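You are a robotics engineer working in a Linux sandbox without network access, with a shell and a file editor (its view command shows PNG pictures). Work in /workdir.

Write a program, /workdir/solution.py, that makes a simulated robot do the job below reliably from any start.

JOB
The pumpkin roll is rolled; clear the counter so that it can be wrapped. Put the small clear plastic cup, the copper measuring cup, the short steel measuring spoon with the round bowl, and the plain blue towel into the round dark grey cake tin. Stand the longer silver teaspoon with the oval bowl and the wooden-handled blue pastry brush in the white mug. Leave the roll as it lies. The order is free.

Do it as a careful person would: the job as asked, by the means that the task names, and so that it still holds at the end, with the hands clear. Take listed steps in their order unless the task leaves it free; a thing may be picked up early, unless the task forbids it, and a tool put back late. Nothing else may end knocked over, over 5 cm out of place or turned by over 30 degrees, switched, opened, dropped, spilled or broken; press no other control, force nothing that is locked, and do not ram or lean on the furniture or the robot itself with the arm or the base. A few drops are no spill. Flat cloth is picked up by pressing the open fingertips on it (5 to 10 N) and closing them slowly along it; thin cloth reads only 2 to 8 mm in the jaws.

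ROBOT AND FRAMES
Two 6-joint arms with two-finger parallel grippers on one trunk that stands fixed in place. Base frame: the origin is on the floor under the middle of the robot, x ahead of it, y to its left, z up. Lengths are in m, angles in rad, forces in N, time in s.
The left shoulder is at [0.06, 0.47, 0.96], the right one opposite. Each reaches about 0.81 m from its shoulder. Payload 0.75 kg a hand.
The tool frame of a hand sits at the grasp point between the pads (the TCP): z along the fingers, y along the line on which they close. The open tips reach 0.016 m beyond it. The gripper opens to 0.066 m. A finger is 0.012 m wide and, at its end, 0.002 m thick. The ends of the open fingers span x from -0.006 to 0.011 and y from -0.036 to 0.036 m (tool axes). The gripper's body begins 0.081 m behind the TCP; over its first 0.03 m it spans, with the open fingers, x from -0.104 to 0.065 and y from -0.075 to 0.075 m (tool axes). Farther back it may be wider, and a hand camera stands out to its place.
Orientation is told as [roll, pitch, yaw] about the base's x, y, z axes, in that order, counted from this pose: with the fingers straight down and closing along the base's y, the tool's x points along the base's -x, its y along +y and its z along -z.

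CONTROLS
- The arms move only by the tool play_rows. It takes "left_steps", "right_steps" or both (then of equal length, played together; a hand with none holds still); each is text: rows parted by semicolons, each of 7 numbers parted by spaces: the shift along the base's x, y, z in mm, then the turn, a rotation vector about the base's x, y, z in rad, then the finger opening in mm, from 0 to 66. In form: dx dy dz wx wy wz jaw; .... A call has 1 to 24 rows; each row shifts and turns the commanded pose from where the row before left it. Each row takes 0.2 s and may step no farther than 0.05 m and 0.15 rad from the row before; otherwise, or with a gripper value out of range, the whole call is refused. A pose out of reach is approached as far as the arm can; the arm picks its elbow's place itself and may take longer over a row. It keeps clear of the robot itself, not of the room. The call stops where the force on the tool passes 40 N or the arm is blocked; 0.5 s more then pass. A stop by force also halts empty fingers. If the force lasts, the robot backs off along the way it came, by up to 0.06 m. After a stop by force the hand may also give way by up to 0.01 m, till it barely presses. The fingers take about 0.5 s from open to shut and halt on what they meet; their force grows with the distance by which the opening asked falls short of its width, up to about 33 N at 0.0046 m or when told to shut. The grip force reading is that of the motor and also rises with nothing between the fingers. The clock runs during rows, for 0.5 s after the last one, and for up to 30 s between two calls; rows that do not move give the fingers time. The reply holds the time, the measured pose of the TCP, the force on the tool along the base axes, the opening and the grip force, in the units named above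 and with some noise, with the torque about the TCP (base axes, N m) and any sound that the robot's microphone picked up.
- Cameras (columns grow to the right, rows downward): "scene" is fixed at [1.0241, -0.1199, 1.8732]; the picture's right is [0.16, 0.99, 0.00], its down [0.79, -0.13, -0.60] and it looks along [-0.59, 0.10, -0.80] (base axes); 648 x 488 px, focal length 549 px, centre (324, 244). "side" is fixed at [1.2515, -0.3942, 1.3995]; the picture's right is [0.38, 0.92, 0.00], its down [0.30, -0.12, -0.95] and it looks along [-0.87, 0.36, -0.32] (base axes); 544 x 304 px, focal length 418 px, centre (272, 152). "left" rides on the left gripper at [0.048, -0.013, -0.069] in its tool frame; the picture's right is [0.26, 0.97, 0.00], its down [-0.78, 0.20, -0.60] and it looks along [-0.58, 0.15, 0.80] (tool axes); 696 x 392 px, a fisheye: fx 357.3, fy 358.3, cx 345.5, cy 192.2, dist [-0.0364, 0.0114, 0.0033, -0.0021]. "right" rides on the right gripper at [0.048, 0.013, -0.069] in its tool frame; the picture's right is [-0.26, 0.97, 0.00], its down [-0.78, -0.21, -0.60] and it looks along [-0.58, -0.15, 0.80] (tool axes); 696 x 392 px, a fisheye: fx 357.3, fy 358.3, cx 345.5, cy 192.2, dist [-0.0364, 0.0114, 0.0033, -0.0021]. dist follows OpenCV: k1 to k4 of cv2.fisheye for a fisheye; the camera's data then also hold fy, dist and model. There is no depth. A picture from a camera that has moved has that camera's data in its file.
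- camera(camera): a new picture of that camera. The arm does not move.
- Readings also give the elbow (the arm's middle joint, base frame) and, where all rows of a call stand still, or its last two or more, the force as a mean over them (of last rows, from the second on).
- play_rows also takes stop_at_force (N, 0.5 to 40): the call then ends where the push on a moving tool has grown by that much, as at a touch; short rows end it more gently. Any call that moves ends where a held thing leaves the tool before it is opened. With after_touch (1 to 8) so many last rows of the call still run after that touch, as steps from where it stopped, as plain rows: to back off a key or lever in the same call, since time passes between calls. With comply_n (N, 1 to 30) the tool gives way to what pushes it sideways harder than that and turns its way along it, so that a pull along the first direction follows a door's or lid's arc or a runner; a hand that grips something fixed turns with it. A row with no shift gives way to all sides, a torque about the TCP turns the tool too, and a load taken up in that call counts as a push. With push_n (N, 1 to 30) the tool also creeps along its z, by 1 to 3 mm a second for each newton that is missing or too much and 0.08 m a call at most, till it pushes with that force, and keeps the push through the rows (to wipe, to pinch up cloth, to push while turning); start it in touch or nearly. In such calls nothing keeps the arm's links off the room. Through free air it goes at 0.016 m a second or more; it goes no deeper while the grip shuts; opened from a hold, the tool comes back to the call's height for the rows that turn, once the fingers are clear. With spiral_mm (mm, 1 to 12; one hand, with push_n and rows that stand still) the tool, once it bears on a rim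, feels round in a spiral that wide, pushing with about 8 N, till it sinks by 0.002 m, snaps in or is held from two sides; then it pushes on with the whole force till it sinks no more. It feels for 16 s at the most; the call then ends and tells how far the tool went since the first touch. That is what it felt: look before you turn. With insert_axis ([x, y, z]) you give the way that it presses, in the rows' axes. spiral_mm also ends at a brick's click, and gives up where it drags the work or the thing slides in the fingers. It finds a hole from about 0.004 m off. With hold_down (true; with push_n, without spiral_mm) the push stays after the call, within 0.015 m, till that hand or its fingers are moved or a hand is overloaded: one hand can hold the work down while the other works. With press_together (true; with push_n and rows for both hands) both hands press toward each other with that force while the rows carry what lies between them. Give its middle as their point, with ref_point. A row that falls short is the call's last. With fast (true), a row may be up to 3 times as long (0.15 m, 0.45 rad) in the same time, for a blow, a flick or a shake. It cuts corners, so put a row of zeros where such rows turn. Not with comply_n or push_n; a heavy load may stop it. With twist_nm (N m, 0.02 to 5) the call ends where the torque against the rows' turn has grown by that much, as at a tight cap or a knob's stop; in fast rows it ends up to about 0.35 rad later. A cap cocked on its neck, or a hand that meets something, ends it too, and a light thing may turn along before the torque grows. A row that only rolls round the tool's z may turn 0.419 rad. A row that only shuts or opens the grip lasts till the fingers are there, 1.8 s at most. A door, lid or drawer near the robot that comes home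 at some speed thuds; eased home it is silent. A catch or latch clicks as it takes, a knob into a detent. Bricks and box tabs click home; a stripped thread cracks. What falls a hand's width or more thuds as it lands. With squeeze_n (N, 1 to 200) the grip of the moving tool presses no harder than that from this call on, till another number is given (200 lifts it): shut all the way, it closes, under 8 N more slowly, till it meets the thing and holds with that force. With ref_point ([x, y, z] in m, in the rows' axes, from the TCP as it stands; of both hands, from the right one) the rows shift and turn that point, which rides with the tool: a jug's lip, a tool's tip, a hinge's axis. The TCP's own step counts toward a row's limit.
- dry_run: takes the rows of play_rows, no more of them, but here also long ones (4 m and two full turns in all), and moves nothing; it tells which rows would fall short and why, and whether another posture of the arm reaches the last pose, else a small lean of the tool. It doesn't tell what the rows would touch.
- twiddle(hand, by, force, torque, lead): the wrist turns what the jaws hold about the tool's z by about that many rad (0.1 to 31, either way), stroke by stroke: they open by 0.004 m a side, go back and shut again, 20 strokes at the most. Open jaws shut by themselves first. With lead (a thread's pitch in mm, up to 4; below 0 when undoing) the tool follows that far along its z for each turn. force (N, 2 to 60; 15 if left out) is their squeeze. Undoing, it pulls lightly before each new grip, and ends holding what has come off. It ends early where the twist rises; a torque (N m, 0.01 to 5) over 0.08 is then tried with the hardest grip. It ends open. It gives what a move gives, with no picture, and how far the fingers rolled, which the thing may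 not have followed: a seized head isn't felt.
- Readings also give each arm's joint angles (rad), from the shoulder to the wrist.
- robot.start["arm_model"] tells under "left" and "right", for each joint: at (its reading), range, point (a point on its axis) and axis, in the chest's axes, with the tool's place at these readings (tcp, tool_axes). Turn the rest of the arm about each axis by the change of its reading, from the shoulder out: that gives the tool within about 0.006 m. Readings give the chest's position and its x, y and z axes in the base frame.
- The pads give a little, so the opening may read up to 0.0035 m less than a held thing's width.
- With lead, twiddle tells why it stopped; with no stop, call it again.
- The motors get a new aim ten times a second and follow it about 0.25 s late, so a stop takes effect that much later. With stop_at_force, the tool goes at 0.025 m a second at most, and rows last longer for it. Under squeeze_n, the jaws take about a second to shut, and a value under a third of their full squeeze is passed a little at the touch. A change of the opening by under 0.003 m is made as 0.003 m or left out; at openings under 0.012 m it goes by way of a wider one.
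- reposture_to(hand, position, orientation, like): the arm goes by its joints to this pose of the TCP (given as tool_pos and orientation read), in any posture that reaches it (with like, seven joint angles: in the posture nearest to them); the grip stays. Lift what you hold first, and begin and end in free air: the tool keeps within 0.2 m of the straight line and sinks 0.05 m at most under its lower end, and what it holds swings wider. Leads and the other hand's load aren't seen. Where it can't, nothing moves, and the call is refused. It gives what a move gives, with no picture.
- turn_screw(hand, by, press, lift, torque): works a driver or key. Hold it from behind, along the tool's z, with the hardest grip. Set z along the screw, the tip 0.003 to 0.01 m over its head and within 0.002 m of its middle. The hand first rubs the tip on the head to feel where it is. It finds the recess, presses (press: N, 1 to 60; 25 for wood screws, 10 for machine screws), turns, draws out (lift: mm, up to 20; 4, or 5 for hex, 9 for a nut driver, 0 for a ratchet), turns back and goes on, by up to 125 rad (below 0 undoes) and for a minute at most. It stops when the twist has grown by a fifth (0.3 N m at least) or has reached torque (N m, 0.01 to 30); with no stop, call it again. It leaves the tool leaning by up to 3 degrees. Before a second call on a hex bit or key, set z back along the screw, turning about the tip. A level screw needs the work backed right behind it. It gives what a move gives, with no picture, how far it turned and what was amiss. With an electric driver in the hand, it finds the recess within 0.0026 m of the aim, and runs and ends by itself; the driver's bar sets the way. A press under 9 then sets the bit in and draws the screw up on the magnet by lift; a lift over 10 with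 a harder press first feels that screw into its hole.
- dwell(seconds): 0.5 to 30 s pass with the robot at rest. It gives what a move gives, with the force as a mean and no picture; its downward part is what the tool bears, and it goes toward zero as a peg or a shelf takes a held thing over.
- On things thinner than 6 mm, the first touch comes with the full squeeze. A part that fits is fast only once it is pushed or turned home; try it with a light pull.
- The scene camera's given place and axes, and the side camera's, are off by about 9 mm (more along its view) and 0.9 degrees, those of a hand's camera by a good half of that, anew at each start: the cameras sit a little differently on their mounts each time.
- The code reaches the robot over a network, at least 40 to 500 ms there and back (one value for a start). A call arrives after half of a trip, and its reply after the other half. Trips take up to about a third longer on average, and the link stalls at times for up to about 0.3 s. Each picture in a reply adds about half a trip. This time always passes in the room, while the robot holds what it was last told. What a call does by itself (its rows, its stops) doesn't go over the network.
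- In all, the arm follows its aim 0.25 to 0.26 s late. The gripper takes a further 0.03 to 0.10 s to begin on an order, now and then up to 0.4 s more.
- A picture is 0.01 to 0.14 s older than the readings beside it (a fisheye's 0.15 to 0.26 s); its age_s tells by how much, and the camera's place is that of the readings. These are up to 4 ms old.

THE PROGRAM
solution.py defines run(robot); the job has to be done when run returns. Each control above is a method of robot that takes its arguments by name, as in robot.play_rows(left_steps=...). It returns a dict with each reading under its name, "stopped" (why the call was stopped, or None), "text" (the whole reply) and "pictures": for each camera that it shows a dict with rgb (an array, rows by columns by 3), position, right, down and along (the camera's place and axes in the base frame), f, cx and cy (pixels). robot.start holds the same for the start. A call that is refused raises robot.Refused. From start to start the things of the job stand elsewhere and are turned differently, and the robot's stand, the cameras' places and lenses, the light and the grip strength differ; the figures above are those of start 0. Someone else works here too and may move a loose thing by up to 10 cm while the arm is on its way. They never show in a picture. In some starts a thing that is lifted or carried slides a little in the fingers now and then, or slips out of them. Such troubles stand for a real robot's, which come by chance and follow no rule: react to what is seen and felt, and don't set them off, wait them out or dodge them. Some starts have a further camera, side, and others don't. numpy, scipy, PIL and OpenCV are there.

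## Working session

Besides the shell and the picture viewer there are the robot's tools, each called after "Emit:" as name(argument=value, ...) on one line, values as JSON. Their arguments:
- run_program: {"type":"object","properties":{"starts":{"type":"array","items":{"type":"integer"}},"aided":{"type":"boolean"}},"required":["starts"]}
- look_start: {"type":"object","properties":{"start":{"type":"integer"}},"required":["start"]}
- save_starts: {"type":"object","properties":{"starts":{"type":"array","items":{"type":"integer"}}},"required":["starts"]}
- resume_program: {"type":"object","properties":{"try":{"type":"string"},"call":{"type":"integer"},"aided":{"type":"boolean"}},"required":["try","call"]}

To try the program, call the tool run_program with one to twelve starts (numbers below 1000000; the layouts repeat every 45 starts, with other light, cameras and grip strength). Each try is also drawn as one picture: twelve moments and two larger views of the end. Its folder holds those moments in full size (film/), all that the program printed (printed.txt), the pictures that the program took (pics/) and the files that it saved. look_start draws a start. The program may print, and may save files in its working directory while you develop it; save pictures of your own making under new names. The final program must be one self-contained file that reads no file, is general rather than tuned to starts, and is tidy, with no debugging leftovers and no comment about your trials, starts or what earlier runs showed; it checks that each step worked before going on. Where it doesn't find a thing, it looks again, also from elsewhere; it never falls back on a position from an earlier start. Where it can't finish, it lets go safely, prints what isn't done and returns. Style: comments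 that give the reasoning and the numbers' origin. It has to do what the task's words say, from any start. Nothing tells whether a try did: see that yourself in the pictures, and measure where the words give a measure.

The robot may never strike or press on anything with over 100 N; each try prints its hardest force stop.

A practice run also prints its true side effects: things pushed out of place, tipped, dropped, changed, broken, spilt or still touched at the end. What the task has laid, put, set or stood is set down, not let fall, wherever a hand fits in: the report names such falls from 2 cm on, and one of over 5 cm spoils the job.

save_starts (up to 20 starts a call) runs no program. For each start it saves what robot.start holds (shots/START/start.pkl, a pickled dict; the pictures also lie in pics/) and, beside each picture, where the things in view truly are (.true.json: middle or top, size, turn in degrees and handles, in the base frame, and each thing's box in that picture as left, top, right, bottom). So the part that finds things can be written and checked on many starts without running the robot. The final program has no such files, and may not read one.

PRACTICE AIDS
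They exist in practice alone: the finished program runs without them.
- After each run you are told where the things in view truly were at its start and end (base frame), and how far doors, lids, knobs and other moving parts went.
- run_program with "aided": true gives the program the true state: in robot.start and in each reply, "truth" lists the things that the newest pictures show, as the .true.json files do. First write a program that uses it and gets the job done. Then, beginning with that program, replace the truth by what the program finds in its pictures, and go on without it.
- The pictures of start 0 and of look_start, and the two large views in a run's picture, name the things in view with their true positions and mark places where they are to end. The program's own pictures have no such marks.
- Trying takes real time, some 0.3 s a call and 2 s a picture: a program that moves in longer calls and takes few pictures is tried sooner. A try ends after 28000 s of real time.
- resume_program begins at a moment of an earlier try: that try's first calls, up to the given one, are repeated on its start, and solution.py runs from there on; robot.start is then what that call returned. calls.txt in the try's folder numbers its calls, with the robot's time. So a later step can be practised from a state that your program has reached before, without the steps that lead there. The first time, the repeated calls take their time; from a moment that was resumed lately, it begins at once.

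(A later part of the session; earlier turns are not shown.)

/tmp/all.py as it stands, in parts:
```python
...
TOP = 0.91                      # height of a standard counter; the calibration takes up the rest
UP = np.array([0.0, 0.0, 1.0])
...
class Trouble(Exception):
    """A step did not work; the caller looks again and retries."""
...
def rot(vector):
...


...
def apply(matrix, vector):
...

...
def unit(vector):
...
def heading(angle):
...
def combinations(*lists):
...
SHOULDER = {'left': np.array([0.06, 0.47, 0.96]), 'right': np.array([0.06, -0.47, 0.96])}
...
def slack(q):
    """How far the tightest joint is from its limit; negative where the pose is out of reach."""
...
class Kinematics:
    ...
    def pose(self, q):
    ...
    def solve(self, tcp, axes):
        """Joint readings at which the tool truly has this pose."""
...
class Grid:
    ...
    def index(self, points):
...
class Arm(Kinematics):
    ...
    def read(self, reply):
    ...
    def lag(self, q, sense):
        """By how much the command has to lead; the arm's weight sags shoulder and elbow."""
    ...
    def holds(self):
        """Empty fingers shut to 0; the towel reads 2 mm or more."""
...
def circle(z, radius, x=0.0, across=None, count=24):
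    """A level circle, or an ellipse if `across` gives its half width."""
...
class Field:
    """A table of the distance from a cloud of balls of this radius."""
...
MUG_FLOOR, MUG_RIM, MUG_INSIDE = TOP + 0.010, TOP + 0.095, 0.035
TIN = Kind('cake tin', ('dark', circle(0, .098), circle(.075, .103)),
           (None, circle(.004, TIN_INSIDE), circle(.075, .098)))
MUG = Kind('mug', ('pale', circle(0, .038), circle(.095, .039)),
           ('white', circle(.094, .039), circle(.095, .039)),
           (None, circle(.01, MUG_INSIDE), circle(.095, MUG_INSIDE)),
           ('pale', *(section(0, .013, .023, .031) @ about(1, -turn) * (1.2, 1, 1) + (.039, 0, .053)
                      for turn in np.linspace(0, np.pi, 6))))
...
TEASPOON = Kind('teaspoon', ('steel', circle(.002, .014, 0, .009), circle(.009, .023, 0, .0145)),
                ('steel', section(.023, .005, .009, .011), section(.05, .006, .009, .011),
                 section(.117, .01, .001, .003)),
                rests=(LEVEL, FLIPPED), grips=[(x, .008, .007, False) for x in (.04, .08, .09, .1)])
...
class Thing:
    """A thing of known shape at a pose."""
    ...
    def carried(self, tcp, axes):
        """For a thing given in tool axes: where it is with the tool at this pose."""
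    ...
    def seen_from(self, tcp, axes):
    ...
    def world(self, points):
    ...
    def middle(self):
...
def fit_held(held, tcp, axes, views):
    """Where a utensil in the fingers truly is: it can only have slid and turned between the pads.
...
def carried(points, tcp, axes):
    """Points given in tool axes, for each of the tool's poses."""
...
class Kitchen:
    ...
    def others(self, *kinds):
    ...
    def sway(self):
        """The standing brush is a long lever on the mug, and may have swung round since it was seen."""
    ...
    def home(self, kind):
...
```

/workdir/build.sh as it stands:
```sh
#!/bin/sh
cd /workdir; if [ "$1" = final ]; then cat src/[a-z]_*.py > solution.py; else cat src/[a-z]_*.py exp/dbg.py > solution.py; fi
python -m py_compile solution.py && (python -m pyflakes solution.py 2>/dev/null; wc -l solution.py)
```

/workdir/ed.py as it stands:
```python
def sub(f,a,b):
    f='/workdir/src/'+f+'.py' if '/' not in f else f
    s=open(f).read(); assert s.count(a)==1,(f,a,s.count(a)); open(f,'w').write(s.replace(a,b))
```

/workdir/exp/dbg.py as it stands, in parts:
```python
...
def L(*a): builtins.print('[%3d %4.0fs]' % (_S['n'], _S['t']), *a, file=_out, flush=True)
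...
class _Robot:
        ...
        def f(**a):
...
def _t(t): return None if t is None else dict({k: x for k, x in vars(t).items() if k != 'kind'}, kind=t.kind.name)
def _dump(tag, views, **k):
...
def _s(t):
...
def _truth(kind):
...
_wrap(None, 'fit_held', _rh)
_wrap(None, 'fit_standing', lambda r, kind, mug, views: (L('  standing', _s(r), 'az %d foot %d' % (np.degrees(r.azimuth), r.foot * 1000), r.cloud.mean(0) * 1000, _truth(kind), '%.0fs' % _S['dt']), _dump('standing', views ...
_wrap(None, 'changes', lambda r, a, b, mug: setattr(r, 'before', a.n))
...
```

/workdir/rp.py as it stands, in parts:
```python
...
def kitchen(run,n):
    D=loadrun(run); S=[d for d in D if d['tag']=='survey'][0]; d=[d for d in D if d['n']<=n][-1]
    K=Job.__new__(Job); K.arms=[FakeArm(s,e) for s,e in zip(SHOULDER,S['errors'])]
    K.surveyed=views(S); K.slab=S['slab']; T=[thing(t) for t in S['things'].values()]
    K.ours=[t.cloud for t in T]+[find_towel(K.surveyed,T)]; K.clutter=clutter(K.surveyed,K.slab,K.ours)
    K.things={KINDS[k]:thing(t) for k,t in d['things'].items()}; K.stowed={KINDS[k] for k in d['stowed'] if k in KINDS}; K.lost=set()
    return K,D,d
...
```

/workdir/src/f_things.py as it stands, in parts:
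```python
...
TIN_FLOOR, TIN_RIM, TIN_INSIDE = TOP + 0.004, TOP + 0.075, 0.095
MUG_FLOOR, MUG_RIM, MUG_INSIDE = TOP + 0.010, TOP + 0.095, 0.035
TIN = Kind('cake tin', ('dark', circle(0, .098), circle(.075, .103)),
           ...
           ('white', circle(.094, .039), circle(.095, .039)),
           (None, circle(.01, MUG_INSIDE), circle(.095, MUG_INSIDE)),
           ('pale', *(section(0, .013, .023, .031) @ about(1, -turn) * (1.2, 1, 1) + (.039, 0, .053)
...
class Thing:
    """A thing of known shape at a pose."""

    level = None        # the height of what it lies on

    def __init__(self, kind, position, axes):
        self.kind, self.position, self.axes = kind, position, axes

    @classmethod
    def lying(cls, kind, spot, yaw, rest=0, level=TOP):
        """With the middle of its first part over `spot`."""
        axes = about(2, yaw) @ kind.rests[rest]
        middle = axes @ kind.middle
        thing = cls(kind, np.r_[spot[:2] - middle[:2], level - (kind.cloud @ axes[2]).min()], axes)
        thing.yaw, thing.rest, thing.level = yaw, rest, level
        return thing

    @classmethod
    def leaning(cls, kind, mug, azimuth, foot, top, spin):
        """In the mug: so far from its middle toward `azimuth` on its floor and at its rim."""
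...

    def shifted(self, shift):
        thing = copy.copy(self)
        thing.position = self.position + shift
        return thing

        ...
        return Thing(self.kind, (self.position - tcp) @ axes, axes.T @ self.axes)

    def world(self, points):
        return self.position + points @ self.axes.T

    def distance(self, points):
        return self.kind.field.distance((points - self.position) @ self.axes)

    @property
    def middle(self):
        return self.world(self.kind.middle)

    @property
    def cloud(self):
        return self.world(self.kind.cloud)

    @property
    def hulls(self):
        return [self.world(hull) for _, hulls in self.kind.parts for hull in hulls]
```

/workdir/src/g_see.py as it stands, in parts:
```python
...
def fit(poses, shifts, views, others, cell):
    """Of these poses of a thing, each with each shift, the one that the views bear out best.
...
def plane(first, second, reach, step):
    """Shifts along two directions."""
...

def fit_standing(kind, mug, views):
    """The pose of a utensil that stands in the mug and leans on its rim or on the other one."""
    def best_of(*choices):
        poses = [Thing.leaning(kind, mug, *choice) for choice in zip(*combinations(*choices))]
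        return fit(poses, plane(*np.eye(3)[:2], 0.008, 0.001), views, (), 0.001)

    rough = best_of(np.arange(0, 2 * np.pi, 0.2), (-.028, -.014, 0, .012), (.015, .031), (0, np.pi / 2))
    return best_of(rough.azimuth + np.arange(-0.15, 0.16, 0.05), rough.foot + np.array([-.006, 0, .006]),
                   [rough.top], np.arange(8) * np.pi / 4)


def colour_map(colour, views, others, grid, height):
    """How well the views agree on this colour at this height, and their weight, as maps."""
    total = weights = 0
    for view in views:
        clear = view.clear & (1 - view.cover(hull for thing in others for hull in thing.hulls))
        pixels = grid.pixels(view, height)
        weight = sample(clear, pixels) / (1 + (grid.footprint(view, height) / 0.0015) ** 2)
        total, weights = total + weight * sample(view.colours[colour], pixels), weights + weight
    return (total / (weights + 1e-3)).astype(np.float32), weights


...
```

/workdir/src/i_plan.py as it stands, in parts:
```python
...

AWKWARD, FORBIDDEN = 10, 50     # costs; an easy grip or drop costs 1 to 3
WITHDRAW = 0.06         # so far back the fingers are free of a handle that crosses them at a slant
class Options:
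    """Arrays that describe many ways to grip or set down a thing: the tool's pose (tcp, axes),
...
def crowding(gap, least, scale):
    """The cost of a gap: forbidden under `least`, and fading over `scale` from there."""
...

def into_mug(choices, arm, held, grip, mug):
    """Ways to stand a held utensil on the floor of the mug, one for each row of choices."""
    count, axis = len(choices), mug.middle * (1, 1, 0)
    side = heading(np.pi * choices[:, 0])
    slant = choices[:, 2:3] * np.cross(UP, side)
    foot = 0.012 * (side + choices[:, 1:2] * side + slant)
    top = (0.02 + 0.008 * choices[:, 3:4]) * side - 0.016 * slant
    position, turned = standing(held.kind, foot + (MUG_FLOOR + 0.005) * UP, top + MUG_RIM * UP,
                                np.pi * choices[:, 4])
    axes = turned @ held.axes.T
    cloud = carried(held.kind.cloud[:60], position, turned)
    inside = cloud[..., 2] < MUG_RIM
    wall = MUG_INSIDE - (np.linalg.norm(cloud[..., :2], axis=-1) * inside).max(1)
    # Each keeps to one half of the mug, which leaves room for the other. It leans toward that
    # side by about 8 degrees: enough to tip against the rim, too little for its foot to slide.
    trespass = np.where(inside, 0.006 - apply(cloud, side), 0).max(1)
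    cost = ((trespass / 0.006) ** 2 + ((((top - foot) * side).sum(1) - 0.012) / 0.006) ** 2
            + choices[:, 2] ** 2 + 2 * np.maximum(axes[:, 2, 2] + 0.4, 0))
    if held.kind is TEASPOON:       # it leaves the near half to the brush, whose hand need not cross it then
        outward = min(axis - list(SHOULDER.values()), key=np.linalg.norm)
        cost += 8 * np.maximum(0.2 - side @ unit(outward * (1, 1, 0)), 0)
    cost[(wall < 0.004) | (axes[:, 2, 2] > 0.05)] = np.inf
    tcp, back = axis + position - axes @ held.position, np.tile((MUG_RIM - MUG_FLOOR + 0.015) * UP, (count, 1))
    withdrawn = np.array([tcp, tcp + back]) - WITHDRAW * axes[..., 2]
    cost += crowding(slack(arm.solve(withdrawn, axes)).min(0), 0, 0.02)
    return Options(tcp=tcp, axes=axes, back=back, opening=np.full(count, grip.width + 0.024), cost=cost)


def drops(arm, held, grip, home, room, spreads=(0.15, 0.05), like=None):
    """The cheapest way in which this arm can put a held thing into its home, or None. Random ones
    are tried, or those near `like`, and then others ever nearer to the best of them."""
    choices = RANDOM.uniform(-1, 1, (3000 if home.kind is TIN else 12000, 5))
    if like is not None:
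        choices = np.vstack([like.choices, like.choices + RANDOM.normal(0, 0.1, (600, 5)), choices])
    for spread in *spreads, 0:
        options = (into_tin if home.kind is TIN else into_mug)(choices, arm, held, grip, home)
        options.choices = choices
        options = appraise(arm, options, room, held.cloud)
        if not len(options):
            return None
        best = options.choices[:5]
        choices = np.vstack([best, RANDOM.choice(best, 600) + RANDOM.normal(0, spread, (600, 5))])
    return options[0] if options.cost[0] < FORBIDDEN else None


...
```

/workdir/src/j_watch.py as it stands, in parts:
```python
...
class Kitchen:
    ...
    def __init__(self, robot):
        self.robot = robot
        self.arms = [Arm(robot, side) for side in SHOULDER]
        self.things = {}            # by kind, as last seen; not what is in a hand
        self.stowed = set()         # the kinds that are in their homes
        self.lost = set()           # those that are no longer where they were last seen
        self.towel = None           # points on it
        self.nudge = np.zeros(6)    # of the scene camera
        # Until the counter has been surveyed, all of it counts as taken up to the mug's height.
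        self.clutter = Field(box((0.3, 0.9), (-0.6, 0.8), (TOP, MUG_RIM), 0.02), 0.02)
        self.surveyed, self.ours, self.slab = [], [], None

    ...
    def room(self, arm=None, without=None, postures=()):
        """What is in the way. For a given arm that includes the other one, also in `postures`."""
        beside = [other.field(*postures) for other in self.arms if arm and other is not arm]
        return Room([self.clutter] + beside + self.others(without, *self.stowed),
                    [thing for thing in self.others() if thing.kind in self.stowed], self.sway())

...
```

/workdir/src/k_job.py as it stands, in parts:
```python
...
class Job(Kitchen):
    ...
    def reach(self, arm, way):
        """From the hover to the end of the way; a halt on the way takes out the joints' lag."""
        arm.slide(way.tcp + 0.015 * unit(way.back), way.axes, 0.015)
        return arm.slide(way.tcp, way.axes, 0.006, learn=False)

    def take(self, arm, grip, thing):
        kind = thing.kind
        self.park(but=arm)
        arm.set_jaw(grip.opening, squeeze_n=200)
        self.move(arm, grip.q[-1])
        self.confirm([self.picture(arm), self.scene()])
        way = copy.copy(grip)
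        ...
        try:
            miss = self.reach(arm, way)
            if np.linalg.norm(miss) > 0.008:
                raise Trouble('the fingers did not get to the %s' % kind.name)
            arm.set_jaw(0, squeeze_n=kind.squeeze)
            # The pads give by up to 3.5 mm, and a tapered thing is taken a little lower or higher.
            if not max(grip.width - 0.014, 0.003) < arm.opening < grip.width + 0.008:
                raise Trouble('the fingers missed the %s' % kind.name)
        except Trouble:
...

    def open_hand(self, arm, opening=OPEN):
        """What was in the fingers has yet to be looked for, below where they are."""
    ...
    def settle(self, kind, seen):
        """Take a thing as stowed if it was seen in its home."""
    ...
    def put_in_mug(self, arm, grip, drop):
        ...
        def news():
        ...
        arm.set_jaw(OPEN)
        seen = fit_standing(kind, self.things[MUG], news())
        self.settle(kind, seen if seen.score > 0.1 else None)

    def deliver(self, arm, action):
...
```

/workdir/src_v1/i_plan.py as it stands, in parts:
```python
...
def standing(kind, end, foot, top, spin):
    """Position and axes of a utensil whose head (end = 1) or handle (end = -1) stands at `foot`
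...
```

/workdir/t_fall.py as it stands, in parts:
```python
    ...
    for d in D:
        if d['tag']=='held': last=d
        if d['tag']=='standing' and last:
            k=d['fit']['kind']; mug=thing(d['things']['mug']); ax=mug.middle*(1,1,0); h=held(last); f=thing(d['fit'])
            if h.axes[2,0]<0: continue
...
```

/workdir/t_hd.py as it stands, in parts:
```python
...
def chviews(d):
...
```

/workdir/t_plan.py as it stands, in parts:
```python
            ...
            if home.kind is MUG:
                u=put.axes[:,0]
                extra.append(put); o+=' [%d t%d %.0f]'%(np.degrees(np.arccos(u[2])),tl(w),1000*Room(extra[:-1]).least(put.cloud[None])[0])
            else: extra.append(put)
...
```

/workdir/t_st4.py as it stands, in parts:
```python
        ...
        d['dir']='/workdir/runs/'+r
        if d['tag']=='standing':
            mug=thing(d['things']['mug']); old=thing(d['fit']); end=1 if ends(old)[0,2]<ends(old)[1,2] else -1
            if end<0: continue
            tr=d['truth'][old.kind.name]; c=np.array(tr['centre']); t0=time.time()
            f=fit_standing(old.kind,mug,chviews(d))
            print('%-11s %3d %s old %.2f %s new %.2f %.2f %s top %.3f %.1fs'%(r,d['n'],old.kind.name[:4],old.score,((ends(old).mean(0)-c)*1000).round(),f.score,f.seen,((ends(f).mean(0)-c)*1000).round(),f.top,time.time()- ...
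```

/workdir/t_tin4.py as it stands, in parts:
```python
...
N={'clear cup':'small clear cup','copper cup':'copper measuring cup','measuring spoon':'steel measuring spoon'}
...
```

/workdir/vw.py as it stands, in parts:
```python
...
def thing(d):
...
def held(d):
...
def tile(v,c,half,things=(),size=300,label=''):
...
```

```bash
cd /workdir && python - <<'E'
from ed import sub
s=open('src/i_plan.py').read()
a=s.index('def into_mug('); b=s.index('def drops(')
s=s[:a]+'''def into_mug(choices, arm, held, grip, mug):
    """Ways to stand a held utensil on the floor of the mug, one for each row of choices."""
    count, axis = len(choices), mug.middle * (1, 1, 0)
    foot, way = 0.022 * choices[:, :3] * (1, 1, 0), heading(np.pi * choices[:, 2])
    lean = 0.016 + 0.014 * choices[:, 3]
    position, turned = standing(held.kind, foot + (MUG_FLOOR + 0.005) * UP,
                                foot + lean[:, None] * way + MUG_RIM * UP, np.pi * choices[:, 4])
    axes = turned @ held.axes.T
    cloud = carried(held.kind.cloud[:60], position, turned)
    inside = cloud[..., 2] < MUG_RIM
    wall = MUG_INSIDE - (np.linalg.norm(cloud[..., :2], axis=-1) * inside).max(1)
    # Leaning by about 8 degrees, it tips that way until it meets the rim, and its foot stays put.
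    fall = np.sqrt(MUG_INSIDE ** 2 - np.cross(foot, way)[:, 2] ** 2 + 0j).real - (foot * way).sum(1)
    cost = ((lean - 0.012) / 0.008) ** 2 + (fall / 0.04) ** 2 + 2 * np.maximum(axes[:, 2, 2] + 0.4, 0)
    if held.kind is TEASPOON:
        # It comes first and keeps to one half of the mug: rather the far one, or the hand with
        # the brush would have to cross it.
        side, outward = unit(2 * foot + fall[:, None] * way), min(axis - list(SHOULDER.values()), key=np.linalg.norm)
        cost += (np.where(inside, 0.008 - apply(cloud, side), 0).max(1) / 0.005) ** 2
        cost += FARK * np.maximum(0.5 - side @ unit(outward * (1, 1, 0)), 0)
    cost[(wall < 0.004) | (axes[:, 2, 2] > 0.05)] = np.inf
    tcp, back = axis + position - axes @ held.position, np.tile((MUG_RIM - MUG_FLOOR + 0.015) * UP, (count, 1))
    withdrawn = np.array([tcp, tcp + back]) - WITHDRAW * axes[..., 2]
    cost += crowding(slack(arm.solve(withdrawn, axes)).min(0), 0, 0.02)
    return Options(tcp=tcp, axes=axes, back=back, opening=np.full(count, grip.width + 0.024), cost=cost)


'''+s[b:]
s=s.replace('AWKWARD, FORBIDDEN = 10, 50 ','import os; FARK=float(os.environ.get("FARK",2))\nAWKWARD, FORBIDDEN = 10, 50 ')
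s=s.replace('3000 if home.kind is TIN else 12000','3000 if home.kind is TIN else 20000')
open('src/i_plan.py','w').write(s)
sub('/workdir/t_plan.py','''                u=put.axes[:,0]
''','''                u=put.axes[:,0]; ax=home.middle*(1,1,0); f=put.world(np.array([put.kind.span[0],0,.005]))-ax; dr=unit(u*(1,1,0)); fall=np.sqrt(max(.031**2-np.cross(f,dr)[2]**2,0))-f@dr
                out=unit(min(ax-list(SHOULDER.values()),key=np.linalg.norm)*(1,1,0)); B=np.array([out,np.cross(UP,out)])
                o+=' f%s t%s'%((B@f*1000).round().astype(int),(B@(f+fall*dr)*1000).round().astype(int))
                if key=='t':
                    ang=np.arctan(fall/.085)-np.arccos(u[2]); Rm=rot(ang*np.cross(UP,dr)); put=Thing(put.kind,ax+f+Rm@(put.position-ax-f),Rm@put.axes)
''')
E
./build.sh; (FARK=0 TH=10 python t_plan.py tb 0 2 4 10 12 14 27 30 32 34 36 5 18 > /tmp/a.txt & FARK=3 TH=10 python t_plan.py tb 0 2 4 10 12 14 27 30 32 34 36 5 18 > /tmp/b.txt; wait); cat /tmp/a.txt; echo; cat /tmp/b.txt
```

```text
2186 solution.py
 0 mug 0.63 -0.03 | t 6.6 l w7 t1 r0 b0.50 d5.3 f[ 4 18] t[-24  20] [9 t86 35] | b 21.2 r w18 t21 r8 b0.64 d18.2 REL 8.9 l w18 t33 r0 b0.75>r w18 t37 r0 b0.75 f[-3 -9] t[-31   0] [13 t64 5] 35s
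 2 mug 0.63 -0.07 | t inf  REL 4.7 l w7 t40 r0 b1.05>r w7 t38 r0 b0.68 f[-8 -2] t[-31  -4] [6 t58 35] | b inf  REL 6.4 l w18 t43 r0 b0.82>r w18 t33 r0 b0.80 f[10  3] t[-30   9] [10 t65 11] 20s
 4 mug 0.58 -0.08 | t 2.6 l w7 t14 r0 b0.81 d2.1 f[6 8] t[ 6 30] [7 t82 35] | b 4.8 l w18 t12 r0 b0.88 d4.3 f[ 1 -7] t[-1 31] [10 t87 8] 7s
10 mug 0.66 -0.12 | t inf  REL 5.4 l w7 t5 r0 b0.70>r w7 t34 r0 b0.66 f[-10  -4] t[-30  -7] [5 t61 35] | b inf  REL 6.1 l w18 t40 r0 b0.77>r w18 t34 r0 b0.75 f[8 5] t[-30  -7] [11 t67 12] 13s
12 mug 0.65 -0.09 | t inf  REL 4.4 l w7 t12 r0 b0.80>r w7 t35 r0 b0.65 f[-7  2] t[-30  -7] [7 t61 35] | b inf  REL 5.5 l w24 t23 r0 b0.72>r w18 t37 r0 b0.73 f[13  2] t[-31   4] [13 t65 12] 17s
14 mug 0.55 -0.04 | t 2.7 l w7 t14 r0 b1.24 d1.9 f[ 4 11] t[18 25] [5 t80 35] | b 19.4 l w18 t20 r0 b0.82 d19.0 REL 6.1 l w18 t19 r0 b0.75>l w18 t17 r0 b0.71 f[-3 -8] t[29 12] [8 t78 12] 18s
27 mug 0.58 0.01 | t 2.6 l w7 t15 r0 b1.48 d1.7 f[-11   1] t[-26  16] [5 t79 35] | b 4.4 l w18 t3 r0 b0.62 d3.6 f[ 4 -3] t[30  8] [6 t82 10] 6s
30 mug 0.66 -0.08 | t inf  REL 6.5 l w7 t6 r0 b0.97>r w7 t41 r0 b0.60 f[-5 -8] t[-31   1] [11 t58 35] | b inf  REL 10.3 l w18 t42 r0 b0.60>r w18 t37 r0 b0.80 f[11  1] t[-31  -4] [15 t67 8] 45s
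32 mug 0.55 -0.02 | t 2.3 l w7 t7 r0 b0.67 d1.7 f[ -3 -11] t[ -8 -30] [6 t76 35] | b 5.6 l w18 t4 r0 b0.49 d4.3 f[4 8] t[-13 -28] [8 t85 11] 5s
34 mug 0.67 -0.11 | t inf  REL 6.3 l w7 t36 r0 b0.94>r w7 t40 r0 b0.68 f[-9  0] t[-31   3] [7 t57 35] | b inf  REL 7.0 l w18 t45 r0 b0.83>r w18 t35 r0 b0.73 f[11 -2] t[-31  -1] [13 t67 12] 17s
36 mug 0.67 -0.07 | t inf  REL 5.4 l w7 t30 r0 b1.24>r w7 t37 r0 b0.67 f[-8  5] t[-31   0] [9 t62 35] | b inf  REL 9.0 l w18 t41 r0 b0.78>r w18 t35 r0 b0.72 f[11  3] t[-30  -9] [15 t69 10] 33s
 5 mug 0.54 -0.17 | t 1.4 r w7 t21 r0 b0.88 d0.9 f[10  8] t[28 14] [8 t60 35] | b 6.4 r w18 t15 r0 b0.84 d6.0 f[ -9 -10] t[21 22] [12 t92 12] 3s
18 mug 0.55 -0.26 | t 10.2 r w7 t16 r11 b0.64 d6.1 REL 2.8 l w7 t30 r0 b1.00>r w7 t28 r0 b0.85 f[11 -4] t[ 29 -10] [7 t53 35] | b 7.2 r w18 t15 r0 b0.83 d6.8 f[-10  10] t[30 -6] [14 t92 9] 14s

 0 mug 0.63 -0.03 | t 7.0 l w7 t1 r0 b0.50 d5.7 f[ 3 17] t[28 13] [2 t88 35] | b 14.0 r w18 t21 r8 b0.64 d11.0 REL 7.9 l w18 t33 r0 b0.75>r w18 t19 r-3 b0.50 f[-9 -9] t[-30   6] [8 t75 12] 13s
 2 mug 0.63 -0.07 | t inf  REL 9.3 l w7 t10 r0 b0.73>r w7 t35 r0 b0.68 f[23  8] t[ 1 31] [10 t60 35] | b inf  REL 5.9 l w18 t40 r0 b0.65>r w18 t36 r0 b0.67 f[-1 -7] t[-31   4] [11 t63 16] 46s
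 4 mug 0.58 -0.08 | t 3.1 l w7 t13 r0 b0.83 d2.6 f[4 9] t[16 27] [6 t82 35] | b 5.4 l w18 t14 r0 b0.94 d5.0 f[ 1 -9] t[16 27] [11 t85 9] 5s
10 mug 0.66 -0.12 | t inf  REL 9.2 l w7 t23 r-2 b1.00>r w7 t37 r0 b0.66 f[-6  7] t[-27  16] [8 t61 35] | b inf  REL 6.3 l w18 t43 r0 b0.82>r w18 t38 r0 b0.73 f[10 -2] t[-30  -6] [13 t64 9] 13s
12 mug 0.65 -0.09 | t inf  REL 8.9 l w7 t8 r0 b0.66>r w7 t40 r0 b0.67 f[-8  5] t[-28  14] [8 t58 35] | b inf  REL 5.4 l w18 t36 r0 b0.83>r w18 t34 r0 b0.61 f[ 7 -1] t[-31   5] [10 t65 9] 46s
14 mug 0.55 -0.04 | t 2.6 l w7 t16 r0 b1.25 d1.8 f[ 3 12] t[24 20] [5 t78 35] | b 6.8 l w18 t7 r0 b0.53 d5.9 f[-2 -2] t[ 13 -28] [12 t89 9] 4s
27 mug 0.58 0.01 | t 2.7 l w7 t15 r0 b1.46 d1.7 f[16  2] t[18 25] [6 t71 35] | b 3.5 l w18 t9 r0 b0.75 d3.1 f[-9 -4] t[30 -6] [8 t92 14] 4s
30 mug 0.66 -0.08 | t inf  REL 10.4 l w7 t2 r0 b0.93>r w7 t44 r0 b0.58 f[-6  2] t[-30  -6] [12 t57 35] | b inf  REL 9.3 l w18 t42 r0 b0.67>r w18 t39 r0 b0.63 f[10  5] t[-31  -5] [16 t66 7] 72s
32 mug 0.55 -0.02 | t 2.6 l w7 t11 r0 b0.59 d1.8 f[  8 -12] t[ 23 -21] [5 t74 35] | b inf  REL 6.5 l w18 t21 r0 b0.79>l w18 t20 r0 b0.60 f[0 6] t[-26  17] [6 t74 11] 15s
34 mug 0.67 -0.11 | t inf  REL 13.6 l w7 t17 r1 b0.59>r w7 t37 r0 b0.63 f[-6  4] t[-29  12] [8 t60 35] | b inf  REL 7.4 l w18 t41 r0 b0.83>r w18 t40 r0 b0.68 f[ 9 -3] t[-31   4] [14 t64 8] 20s
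36 mug 0.67 -0.07 | t inf  REL 9.8 l w7 t27 r0 b1.19>r w7 t38 r0 b0.66 f[ -4 -10] t[-30  -7] [11 t62 35] | b inf  REL 9.0 l w18 t42 r0 b0.69>r w18 t38 r0 b0.73 f[14  3] t[-31  -3] [16 t68 10] 58s
 5 mug 0.54 -0.17 | t 1.3 r w7 t20 r0 b0.86 d0.8 f[ 9 -8] t[ 24 -20] [7 t62 35] | b 7.3 r w18 t19 r0 b0.79 d6.8 f[-11   8] t[ 27 -15] [16 t92 9] 4s
18 mug 0.55 -0.26 | t 11.5 r w7 t17 r-5 b0.45 d8.4 REL 2.6 l w7 t1 r0 b0.74>r w7 t21 r0 b0.78 f[ 7 -9] t[ 21 -23] [8 t59 35] | b 4.9 r w18 t15 r0 b0.62 d4.1 f[-9  6] t[ 24 -19] [12 t92 11] 16s
```

```bash
cd /workdir && python - <<'E'
from ed import sub
sub('i_plan','import os; FARK=float(os.environ.get("FARK",2))\n','')
sub('i_plan','''    if held.kind is TEASPOON:
        # It comes first and keeps to one half of the mug: rather the far one, or the hand with
        # the brush would have to cross it.
        side, outward = unit(2 * foot + fall[:, None] * way), min(axis - list(SHOULDER.values()), key=np.linalg.norm)
        cost += (np.where(inside, 0.008 - apply(cloud, side), 0).max(1) / 0.005) ** 2
        cost += FARK * np.maximum(0.5 - side @ unit(outward * (1, 1, 0)), 0)
''','''    if held.kind is TEASPOON:       # it comes first, and leaves one half of the mug to the brush
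        side = unit(2 * foot + fall[:, None] * way)
        cost += (np.where(inside, 0.008 - apply(cloud, side), 0).max(1) / 0.005) ** 2
''')
sub('i_plan','''    fall = np.sqrt(MUG_INSIDE ** 2 - np.cross(foot, way)[:, 2] ** 2 + 0j).real - (foot * way).sum(1)
''','''    fall = np.sqrt(np.maximum(MUG_INSIDE ** 2 - np.cross(foot, way)[:, 2] ** 2, 0)) - (foot * way).sum(1)
''')
s=open('src/f_things.py').read()
a=s.index('    @classmethod\n    def leaning('); b=s.index('    def shifted(')
s=s[:a]+s[b:]
s=s.replace('''    @property
    def cloud(self):''','''    @property
    def foot(self):
        """The tip of a utensil's head."""
        return self.world(np.array([self.kind.span[0], 0, 0.005]))

    @property
    def cloud(self):''')
open('src/f_things.py','w').write(s)
s=open('src/g_see.py').read()
a=s.index('def fit_standing('); b=s.index('def colour_map(')
s=s[:a]+'''def fit_standing(released, mug, views):
    """The pose of a utensil that was let go in the mug. Its foot stays about where it was put,
    while its handle tips and swings until it rests on the rim or on the other utensil."""
    kind, rim = released.kind, mug.position + MUG_RIM * UP - TOP * UP
    foot, lean = np.r_[released.foot[:2], MUG_FLOOR], np.arctan2(*released.axes[1::-1, 0])
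    poses = [Thing(kind, *standing(kind, foot, rim + top * heading(lean + swing), spin)) for swing, top, spin
             in zip(*combinations(np.arange(-2, 2.05, 0.1), (.018, .031), np.arange(6) * np.pi / 3))]
    return fit(poses, plane(*np.eye(3)[:2], 0.007, 0.001), views, (), 0.001)


'''+s[b:]
open('src/g_see.py','w').write(s)
sub('/workdir/t_st4.py','''        if d['tag']=='standing':
''','''        if d['tag']=='held': last=d
        if d['tag']=='standing':
''')
sub('/workdir/t_st4.py','fit_standing(old.kind,mug,chviews(d))','fit_standing(held(last),mug,chviews(d))')
sub('/workdir/t_st4.py',''' top %.3f %.1fs''',''' %.1fs''')
sub('/workdir/t_st4.py','f.top,','')
E
./build.sh; python t_st4.py
```

```text
2177 solution.py
017_start2  214 teas old 0.24 [-8. -1.  7.] new 0.22 0.72 [-13.   2.   9.] 1.0s
017_start6  273 teas old 0.26 [-12.  -6.   1.] new 0.18 0.31 [-3. 20.  7.] 0.5s
017_start7  210 teas old 0.22 [13. 10.  8.] new 0.19 0.94 [13. 12.  9.] 1.0s
017_start9  183 teas old 0.21 [-30. -18.   9.] new 0.00 0.44 [-11. -42.   1.] 2.1s
018_start10 246 teas old 0.22 [-5. -1.  3.] new 0.19 0.82 [-6. -8.  5.] 1.0s
018_start19 293 teas old 0.22 [-0.  1.  5.] new 0.22 0.37 [ 9.  7. 13.] 0.5s
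018_start29 220 teas old 0.20 [-12.  -4.   2.] new 0.08 0.19 [2. 7. 9.] 0.5s
019_start15 211 teas old 0.24 [  5. -10.  -0.] new 0.15 0.23 [11. 15. 10.] 0.6s
019_start34 211 teas old 0.24 [-10.  -2.   8.] new 0.18 0.76 [-8.  0. 10.] 1.2s
019_start35 171 teas old 0.27 [-1.  4.  1.] new 0.22 0.62 [-2. -9.  6.] 1.3s
019_start36 205 teas old 0.22 [-5. -0.  2.] new 0.11 0.71 [-13. -11.   7.] 1.2s
020_start13 184 teas old 0.27 [ 3.  1. -2.] new 0.24 0.39 [ 9.  3. 10.] 0.7s
020_start14 169 teas old 0.14 [-5. -7.  4.] new 0.07 0.69 [-9. -5.  9.] 0.9s
020_start16 211 teas old 0.17 [ 1. 15.  6.] new 0.13 0.52 [-7. 17.  8.] 0.8s
020_start17 202 teas old 0.16 [ 25. -12.  -5.] new 0.09 0.82 [2. 2. 7.] 0.8s
020_start22 189 teas old 0.17 [2. 5. 3.] new 0.07 0.13 [-11.  13.   8.] 0.4s
020_start6  249 teas old 0.28 [-8. 10.  8.] new 0.27 0.42 [16. -5.  6.] 0.3s
022_start11 210 teas old 0.19 [-2.  2.  1.] new 0.15 0.98 [  3. -10.   6.] 0.8s
022_start11 249 past old 0.19 [ 2. -3. -0.] new 0.26 0.40 [-4. -1.  5.] 2.6s
022_start12 198 teas old 0.21 [ 9. 12. -1.] new 0.18 0.42 [ -1. -13.   7.] 0.7s
022_start3  190 teas old 0.24 [11.  5.  3.] new 0.19 0.83 [7. 8. 5.] 1.1s
022_start4  187 teas old 0.18 [ -0. -48.   5.] new 0.18 0.79 [6. 8. 5.] 1.1s
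022_start4  223 past old 0.22 [12.  4. -3.] new 0.31 0.92 [11.  5.  1.] 1.8s
022_start5  170 teas old 0.24 [8. 5. 2.] new 0.17 0.86 [-6. 17.  9.] 0.8s
022_start8  249 teas old 0.13 [ -8. -18.  -2.] new 0.17 0.78 [-7. -3.  7.] 0.8s
026_start0  165 teas old 0.23 [-4. -2. -2.] new 0.23 0.78 [-15.  -8.   8.] 0.8s
026_start12 204 teas old 0.22 [-0. 10.  1.] new 0.24 0.87 [ 9. -2.  2.] 0.8s
026_start12 265 past old 0.40 [ 4. -2.  3.] new 0.37 0.70 [ 4. -2.  2.] 1.5s
026_start18 193 teas old 0.24 [5. 2. 3.] new 0.23 0.39 [6. 3. 3.] 0.8s
026_start18 248 past old 0.32 [ 1. -2.  3.] new 0.34 0.04 [ 1. -3.  1.] 0.6s
026_start27 174 teas old 0.40 [-25.  22.  -1.] new 0.21 0.65 [ 0. -7.  5.] 0.8s
026_start27 212 past old 0.38 [-0.  4.  2.] new 0.35 0.56 [-4.  4.  3.] 1.3s
026_start29 185 teas old 0.26 [-10. -10.  -4.] new 0.15 0.17 [5. 6. 4.] 0.4s
026_start29 240 past old 0.25 [ 4.  4. -0.] new 0.18 0.33 [-8. -6. -5.] 0.8s
026_start30 194 teas old 0.26 [ -5. -10.   7.] new 0.20 0.50 [2. 2. 2.] 0.9s
026_start30 258 past old 0.23 [ 21.  10. -20.] new 0.08 0.57 [13.  1. -4.] 1.4s
```

```bash
cd /workdir && python - <<'E'
from ed import sub
s=open('src/g_see.py').read()
a=s.index('def fit_standing('); b=s.index('def colour_map(')
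s=s[:a]+'''def fit_standing(released, mug, views):
    """The pose of a utensil that was let go in the mug; None if it is not seen there. Its handle
    tips and swings until it rests on the rim or on the other utensil; its foot seldom slides."""
    kind, rim = released.kind, np.r_[mug.middle[:2], MUG_RIM]
    foot, lean = np.r_[released.foot[:2], MUG_FLOOR], np.arctan2(*released.axes[1::-1, 0])
    for swings, slides in (np.arange(-2, 2.05, 0.1), [0]), (np.arange(-3, 3.2, 0.15), [-.028, -.014, .014]):
        choices = combinations(lean + swings, slides, (.018, .031), np.arange(6) * np.pi / 3)
        poses = [Thing(kind, *standing(kind, foot + slide * heading(way), rim + top * heading(way), spin))
                 for way, slide, top, spin in zip(*choices)]
        best = fit(poses, plane(*np.eye(3)[:2], 0.007, 0.001), views, (), 0.001)
        if best.score > 0.1:        # half of what a true fit scores
            return best
    return None


'''+s[b:]
open('src/g_see.py','w').write(s)
sub('f_things','MUG_FLOOR, MUG_RIM, MUG_INSIDE = TOP + 0.010,','MUG_FLOOR, MUG_RIM, MUG_INSIDE = TOP + 0.007,')
sub('f_things','(None, circle(.01, MUG_INSIDE)','(None, circle(.007, MUG_INSIDE)')
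sub('k_job','''        """From the hover to the end of the way; a halt on the way takes out the joints' lag."""
        arm.slide(way.tcp + 0.015 * unit(way.back), way.axes, 0.015)
''','''        """From the hover to the end of the way; gives how far from there the tool stops. Halts take
        out the joints' lag, and show a snag before the soft arm presses on it with over 20 N."""
        for halt in np.arange(0.015, np.linalg.norm(way.back) - 0.02, 0.03)[::-1]:
            if arm.slide(way.tcp + halt * unit(way.back), way.axes, 0.015) @ unit(way.back) > 0.012:
                return arm.pose(arm.q)[0] - way.tcp
''')
sub('k_job','''        self.reach(arm, way)
        if not arm.holds():
            raise Trouble('the %s has slipped out' % arm.held.kind.name)
        self.open_hand(arm, way.opening)
''','''        short, kind = self.reach(arm, way)[2], arm.held.kind
        if not arm.holds():
            raise Trouble('the %s has slipped out' % kind.name)
        # It has come down on something. The next try avoids that spot, and is less particular.
        if short > 0.012 + 0.008 * len(self.snags):
            cloud = arm.held.carried(*arm.pose(arm.q)).cloud
            self.snags.append(Field(cloud[np.argsort(cloud[:, 2])[:4]], 0.002, 0.002))
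            arm.slide(way.tcp + way.back, way.axes)
            raise Trouble('something is in the way of the %s' % kind.name)
        self.snags = []
        self.open_hand(arm, way.opening)
''')
sub('j_watch','''        self.towel = None           # points on it
''','''        self.towel = None           # points on it
        self.snags = []             # where the present load has come down on something
''')
sub('j_watch','''                    [thing for thing in self.others() if thing.kind in self.stowed], self.sway())''','''                    [thing for thing in self.others() if thing.kind in self.stowed] + self.snags, self.sway())''')
sub('k_job','''        seen = fit_standing(kind, self.things[MUG], news())
        self.settle(kind, seen if seen.score > 0.1 else None)
''','''        self.settle(kind, fit_standing(expected, self.things[MUG], news()))
''')
sub('/workdir/exp/dbg.py','''lambda r, kind, mug, views: (L('  standing', _s(r), 'az %d foot %d' % (np.degrees(r.azimuth), r.foot * 1000), r.cloud.mean(0) * 1000, _truth(kind), '%.0fs' % _S['dt']), _dump('standing', views, fit=_t(r))))''','''lambda r, rel, mug, views: (L('  standing', _s(r), r and r.cloud.mean(0) * 1000, _truth(rel.kind), '%.0fs' % _S['dt']), _dump('standing', views, fit=_t(r or rel))))''')
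sub('/workdir/rp.py','K.lost=set()','K.lost=set(); K.snags=[]')
E
sed -n '/def put_in_mug/,/def deliver/p' src/k_job.py
```

```text
    def put_in_mug(self, arm, grip, drop):
        """The other hand's camera stands by, and pictures from before show what is new in its view:
        first how the utensil sits in the fingers, then whether it stands in the mug."""
        kind = arm.held.kind
        watcher = next(other for other in self.arms if other is not arm)

        def watch(loads=False):
            return ([] if watcher.parked else [self.picture(watcher, loads)]) + [self.scene(loads)]

        def news():
            return [changes(a, b, self.things[MUG]) for a, b in zip(before, watch())]

        drop = self.plan_drop(arm, grip, drop)
        self.move(arm, arm.solve(drop.tcp + drop.back - WITHDRAW * drop.axes[:, 2], drop.axes))
        spots = np.vstack([arm.held.carried(*arm.pose(drop.q[i])).cloud[:12] for i in (1, -1)])
        room = self.room(watcher, postures=drop.q[::2])
        for distance in 0.22, 0.32:
            with suppress(NoWay):
                self.move(watcher, best_view(watcher, spots[spots[:, 2] > MUG_RIM], [], room, distance))
                break
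        before = watch(loads=True)
        self.confirm(before)
        try:
            for _ in range(4):
                drop = self.plan_drop(arm, grip, drop)
                self.move(arm, drop.q[-1])
                expected = arm.held.carried(*arm.pose(arm.q))
                seen = fit_held(arm.held, *arm.pose(arm.q), news())
                if np.linalg.norm(seen.cloud - expected.cloud, axis=1).max() < 0.006:   # twice the fit's error
                    break
                arm.held = seen.seen_from(*arm.pose(arm.q))
            self.set_down(arm, drop)
        except Trouble as trouble:
            if arm.holds():
                raise
            print(trouble)      # from here it may well have slipped into the mug
            self.open_hand(arm, drop.opening)
        tcp, axes = arm.pose(arm.q)
        arm.slide(tcp - WITHDRAW * axes[:, 2], axes, 0.008)
        arm.set_jaw(OPEN)
        self.settle(kind, fit_standing(expected, self.things[MUG], news()))

    def deliver(self, arm, action):
```

```bash
cd /workdir && python - <<'E'
from ed import sub
sub('k_job','''        kind = arm.held.kind
        watcher = next''','''        held = arm.held
        watcher = next''')
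sub('k_job','''        spots = np.vstack([arm.held.carried(*arm.pose(drop.q[i])).cloud[:12] for i in (1, -1)])''','''        spots = np.vstack([held.carried(*arm.pose(drop.q[i])).cloud[:12] for i in (1, -1)])''')
sub('k_job','''                expected = arm.held.carried(*arm.pose(arm.q))
                seen = fit_held(arm.held, *arm.pose(arm.q), news())
                if np.linalg.norm(seen.cloud - expected.cloud, axis=1).max() < 0.006:   # twice the fit's error
                    break
                arm.held = seen.seen_from(*arm.pose(arm.q))
''','''                seen = fit_held(held, *arm.pose(arm.q), news()).seen_from(*arm.pose(arm.q))
                if np.linalg.norm(seen.cloud - held.cloud, axis=1).max() < 0.006:   # twice the fit's error
                    break
                arm.held = held = seen
''')
sub('k_job','''        self.settle(kind, fit_standing(expected, self.things[MUG], news()))''','''        self.settle(held.kind, fit_standing(held.carried(drop.tcp, drop.axes), self.things[MUG], news()))''')
E
./build.sh; python lint.py | grep -v "unused local"
```

```text
2191 solution.py
longest line 285
```

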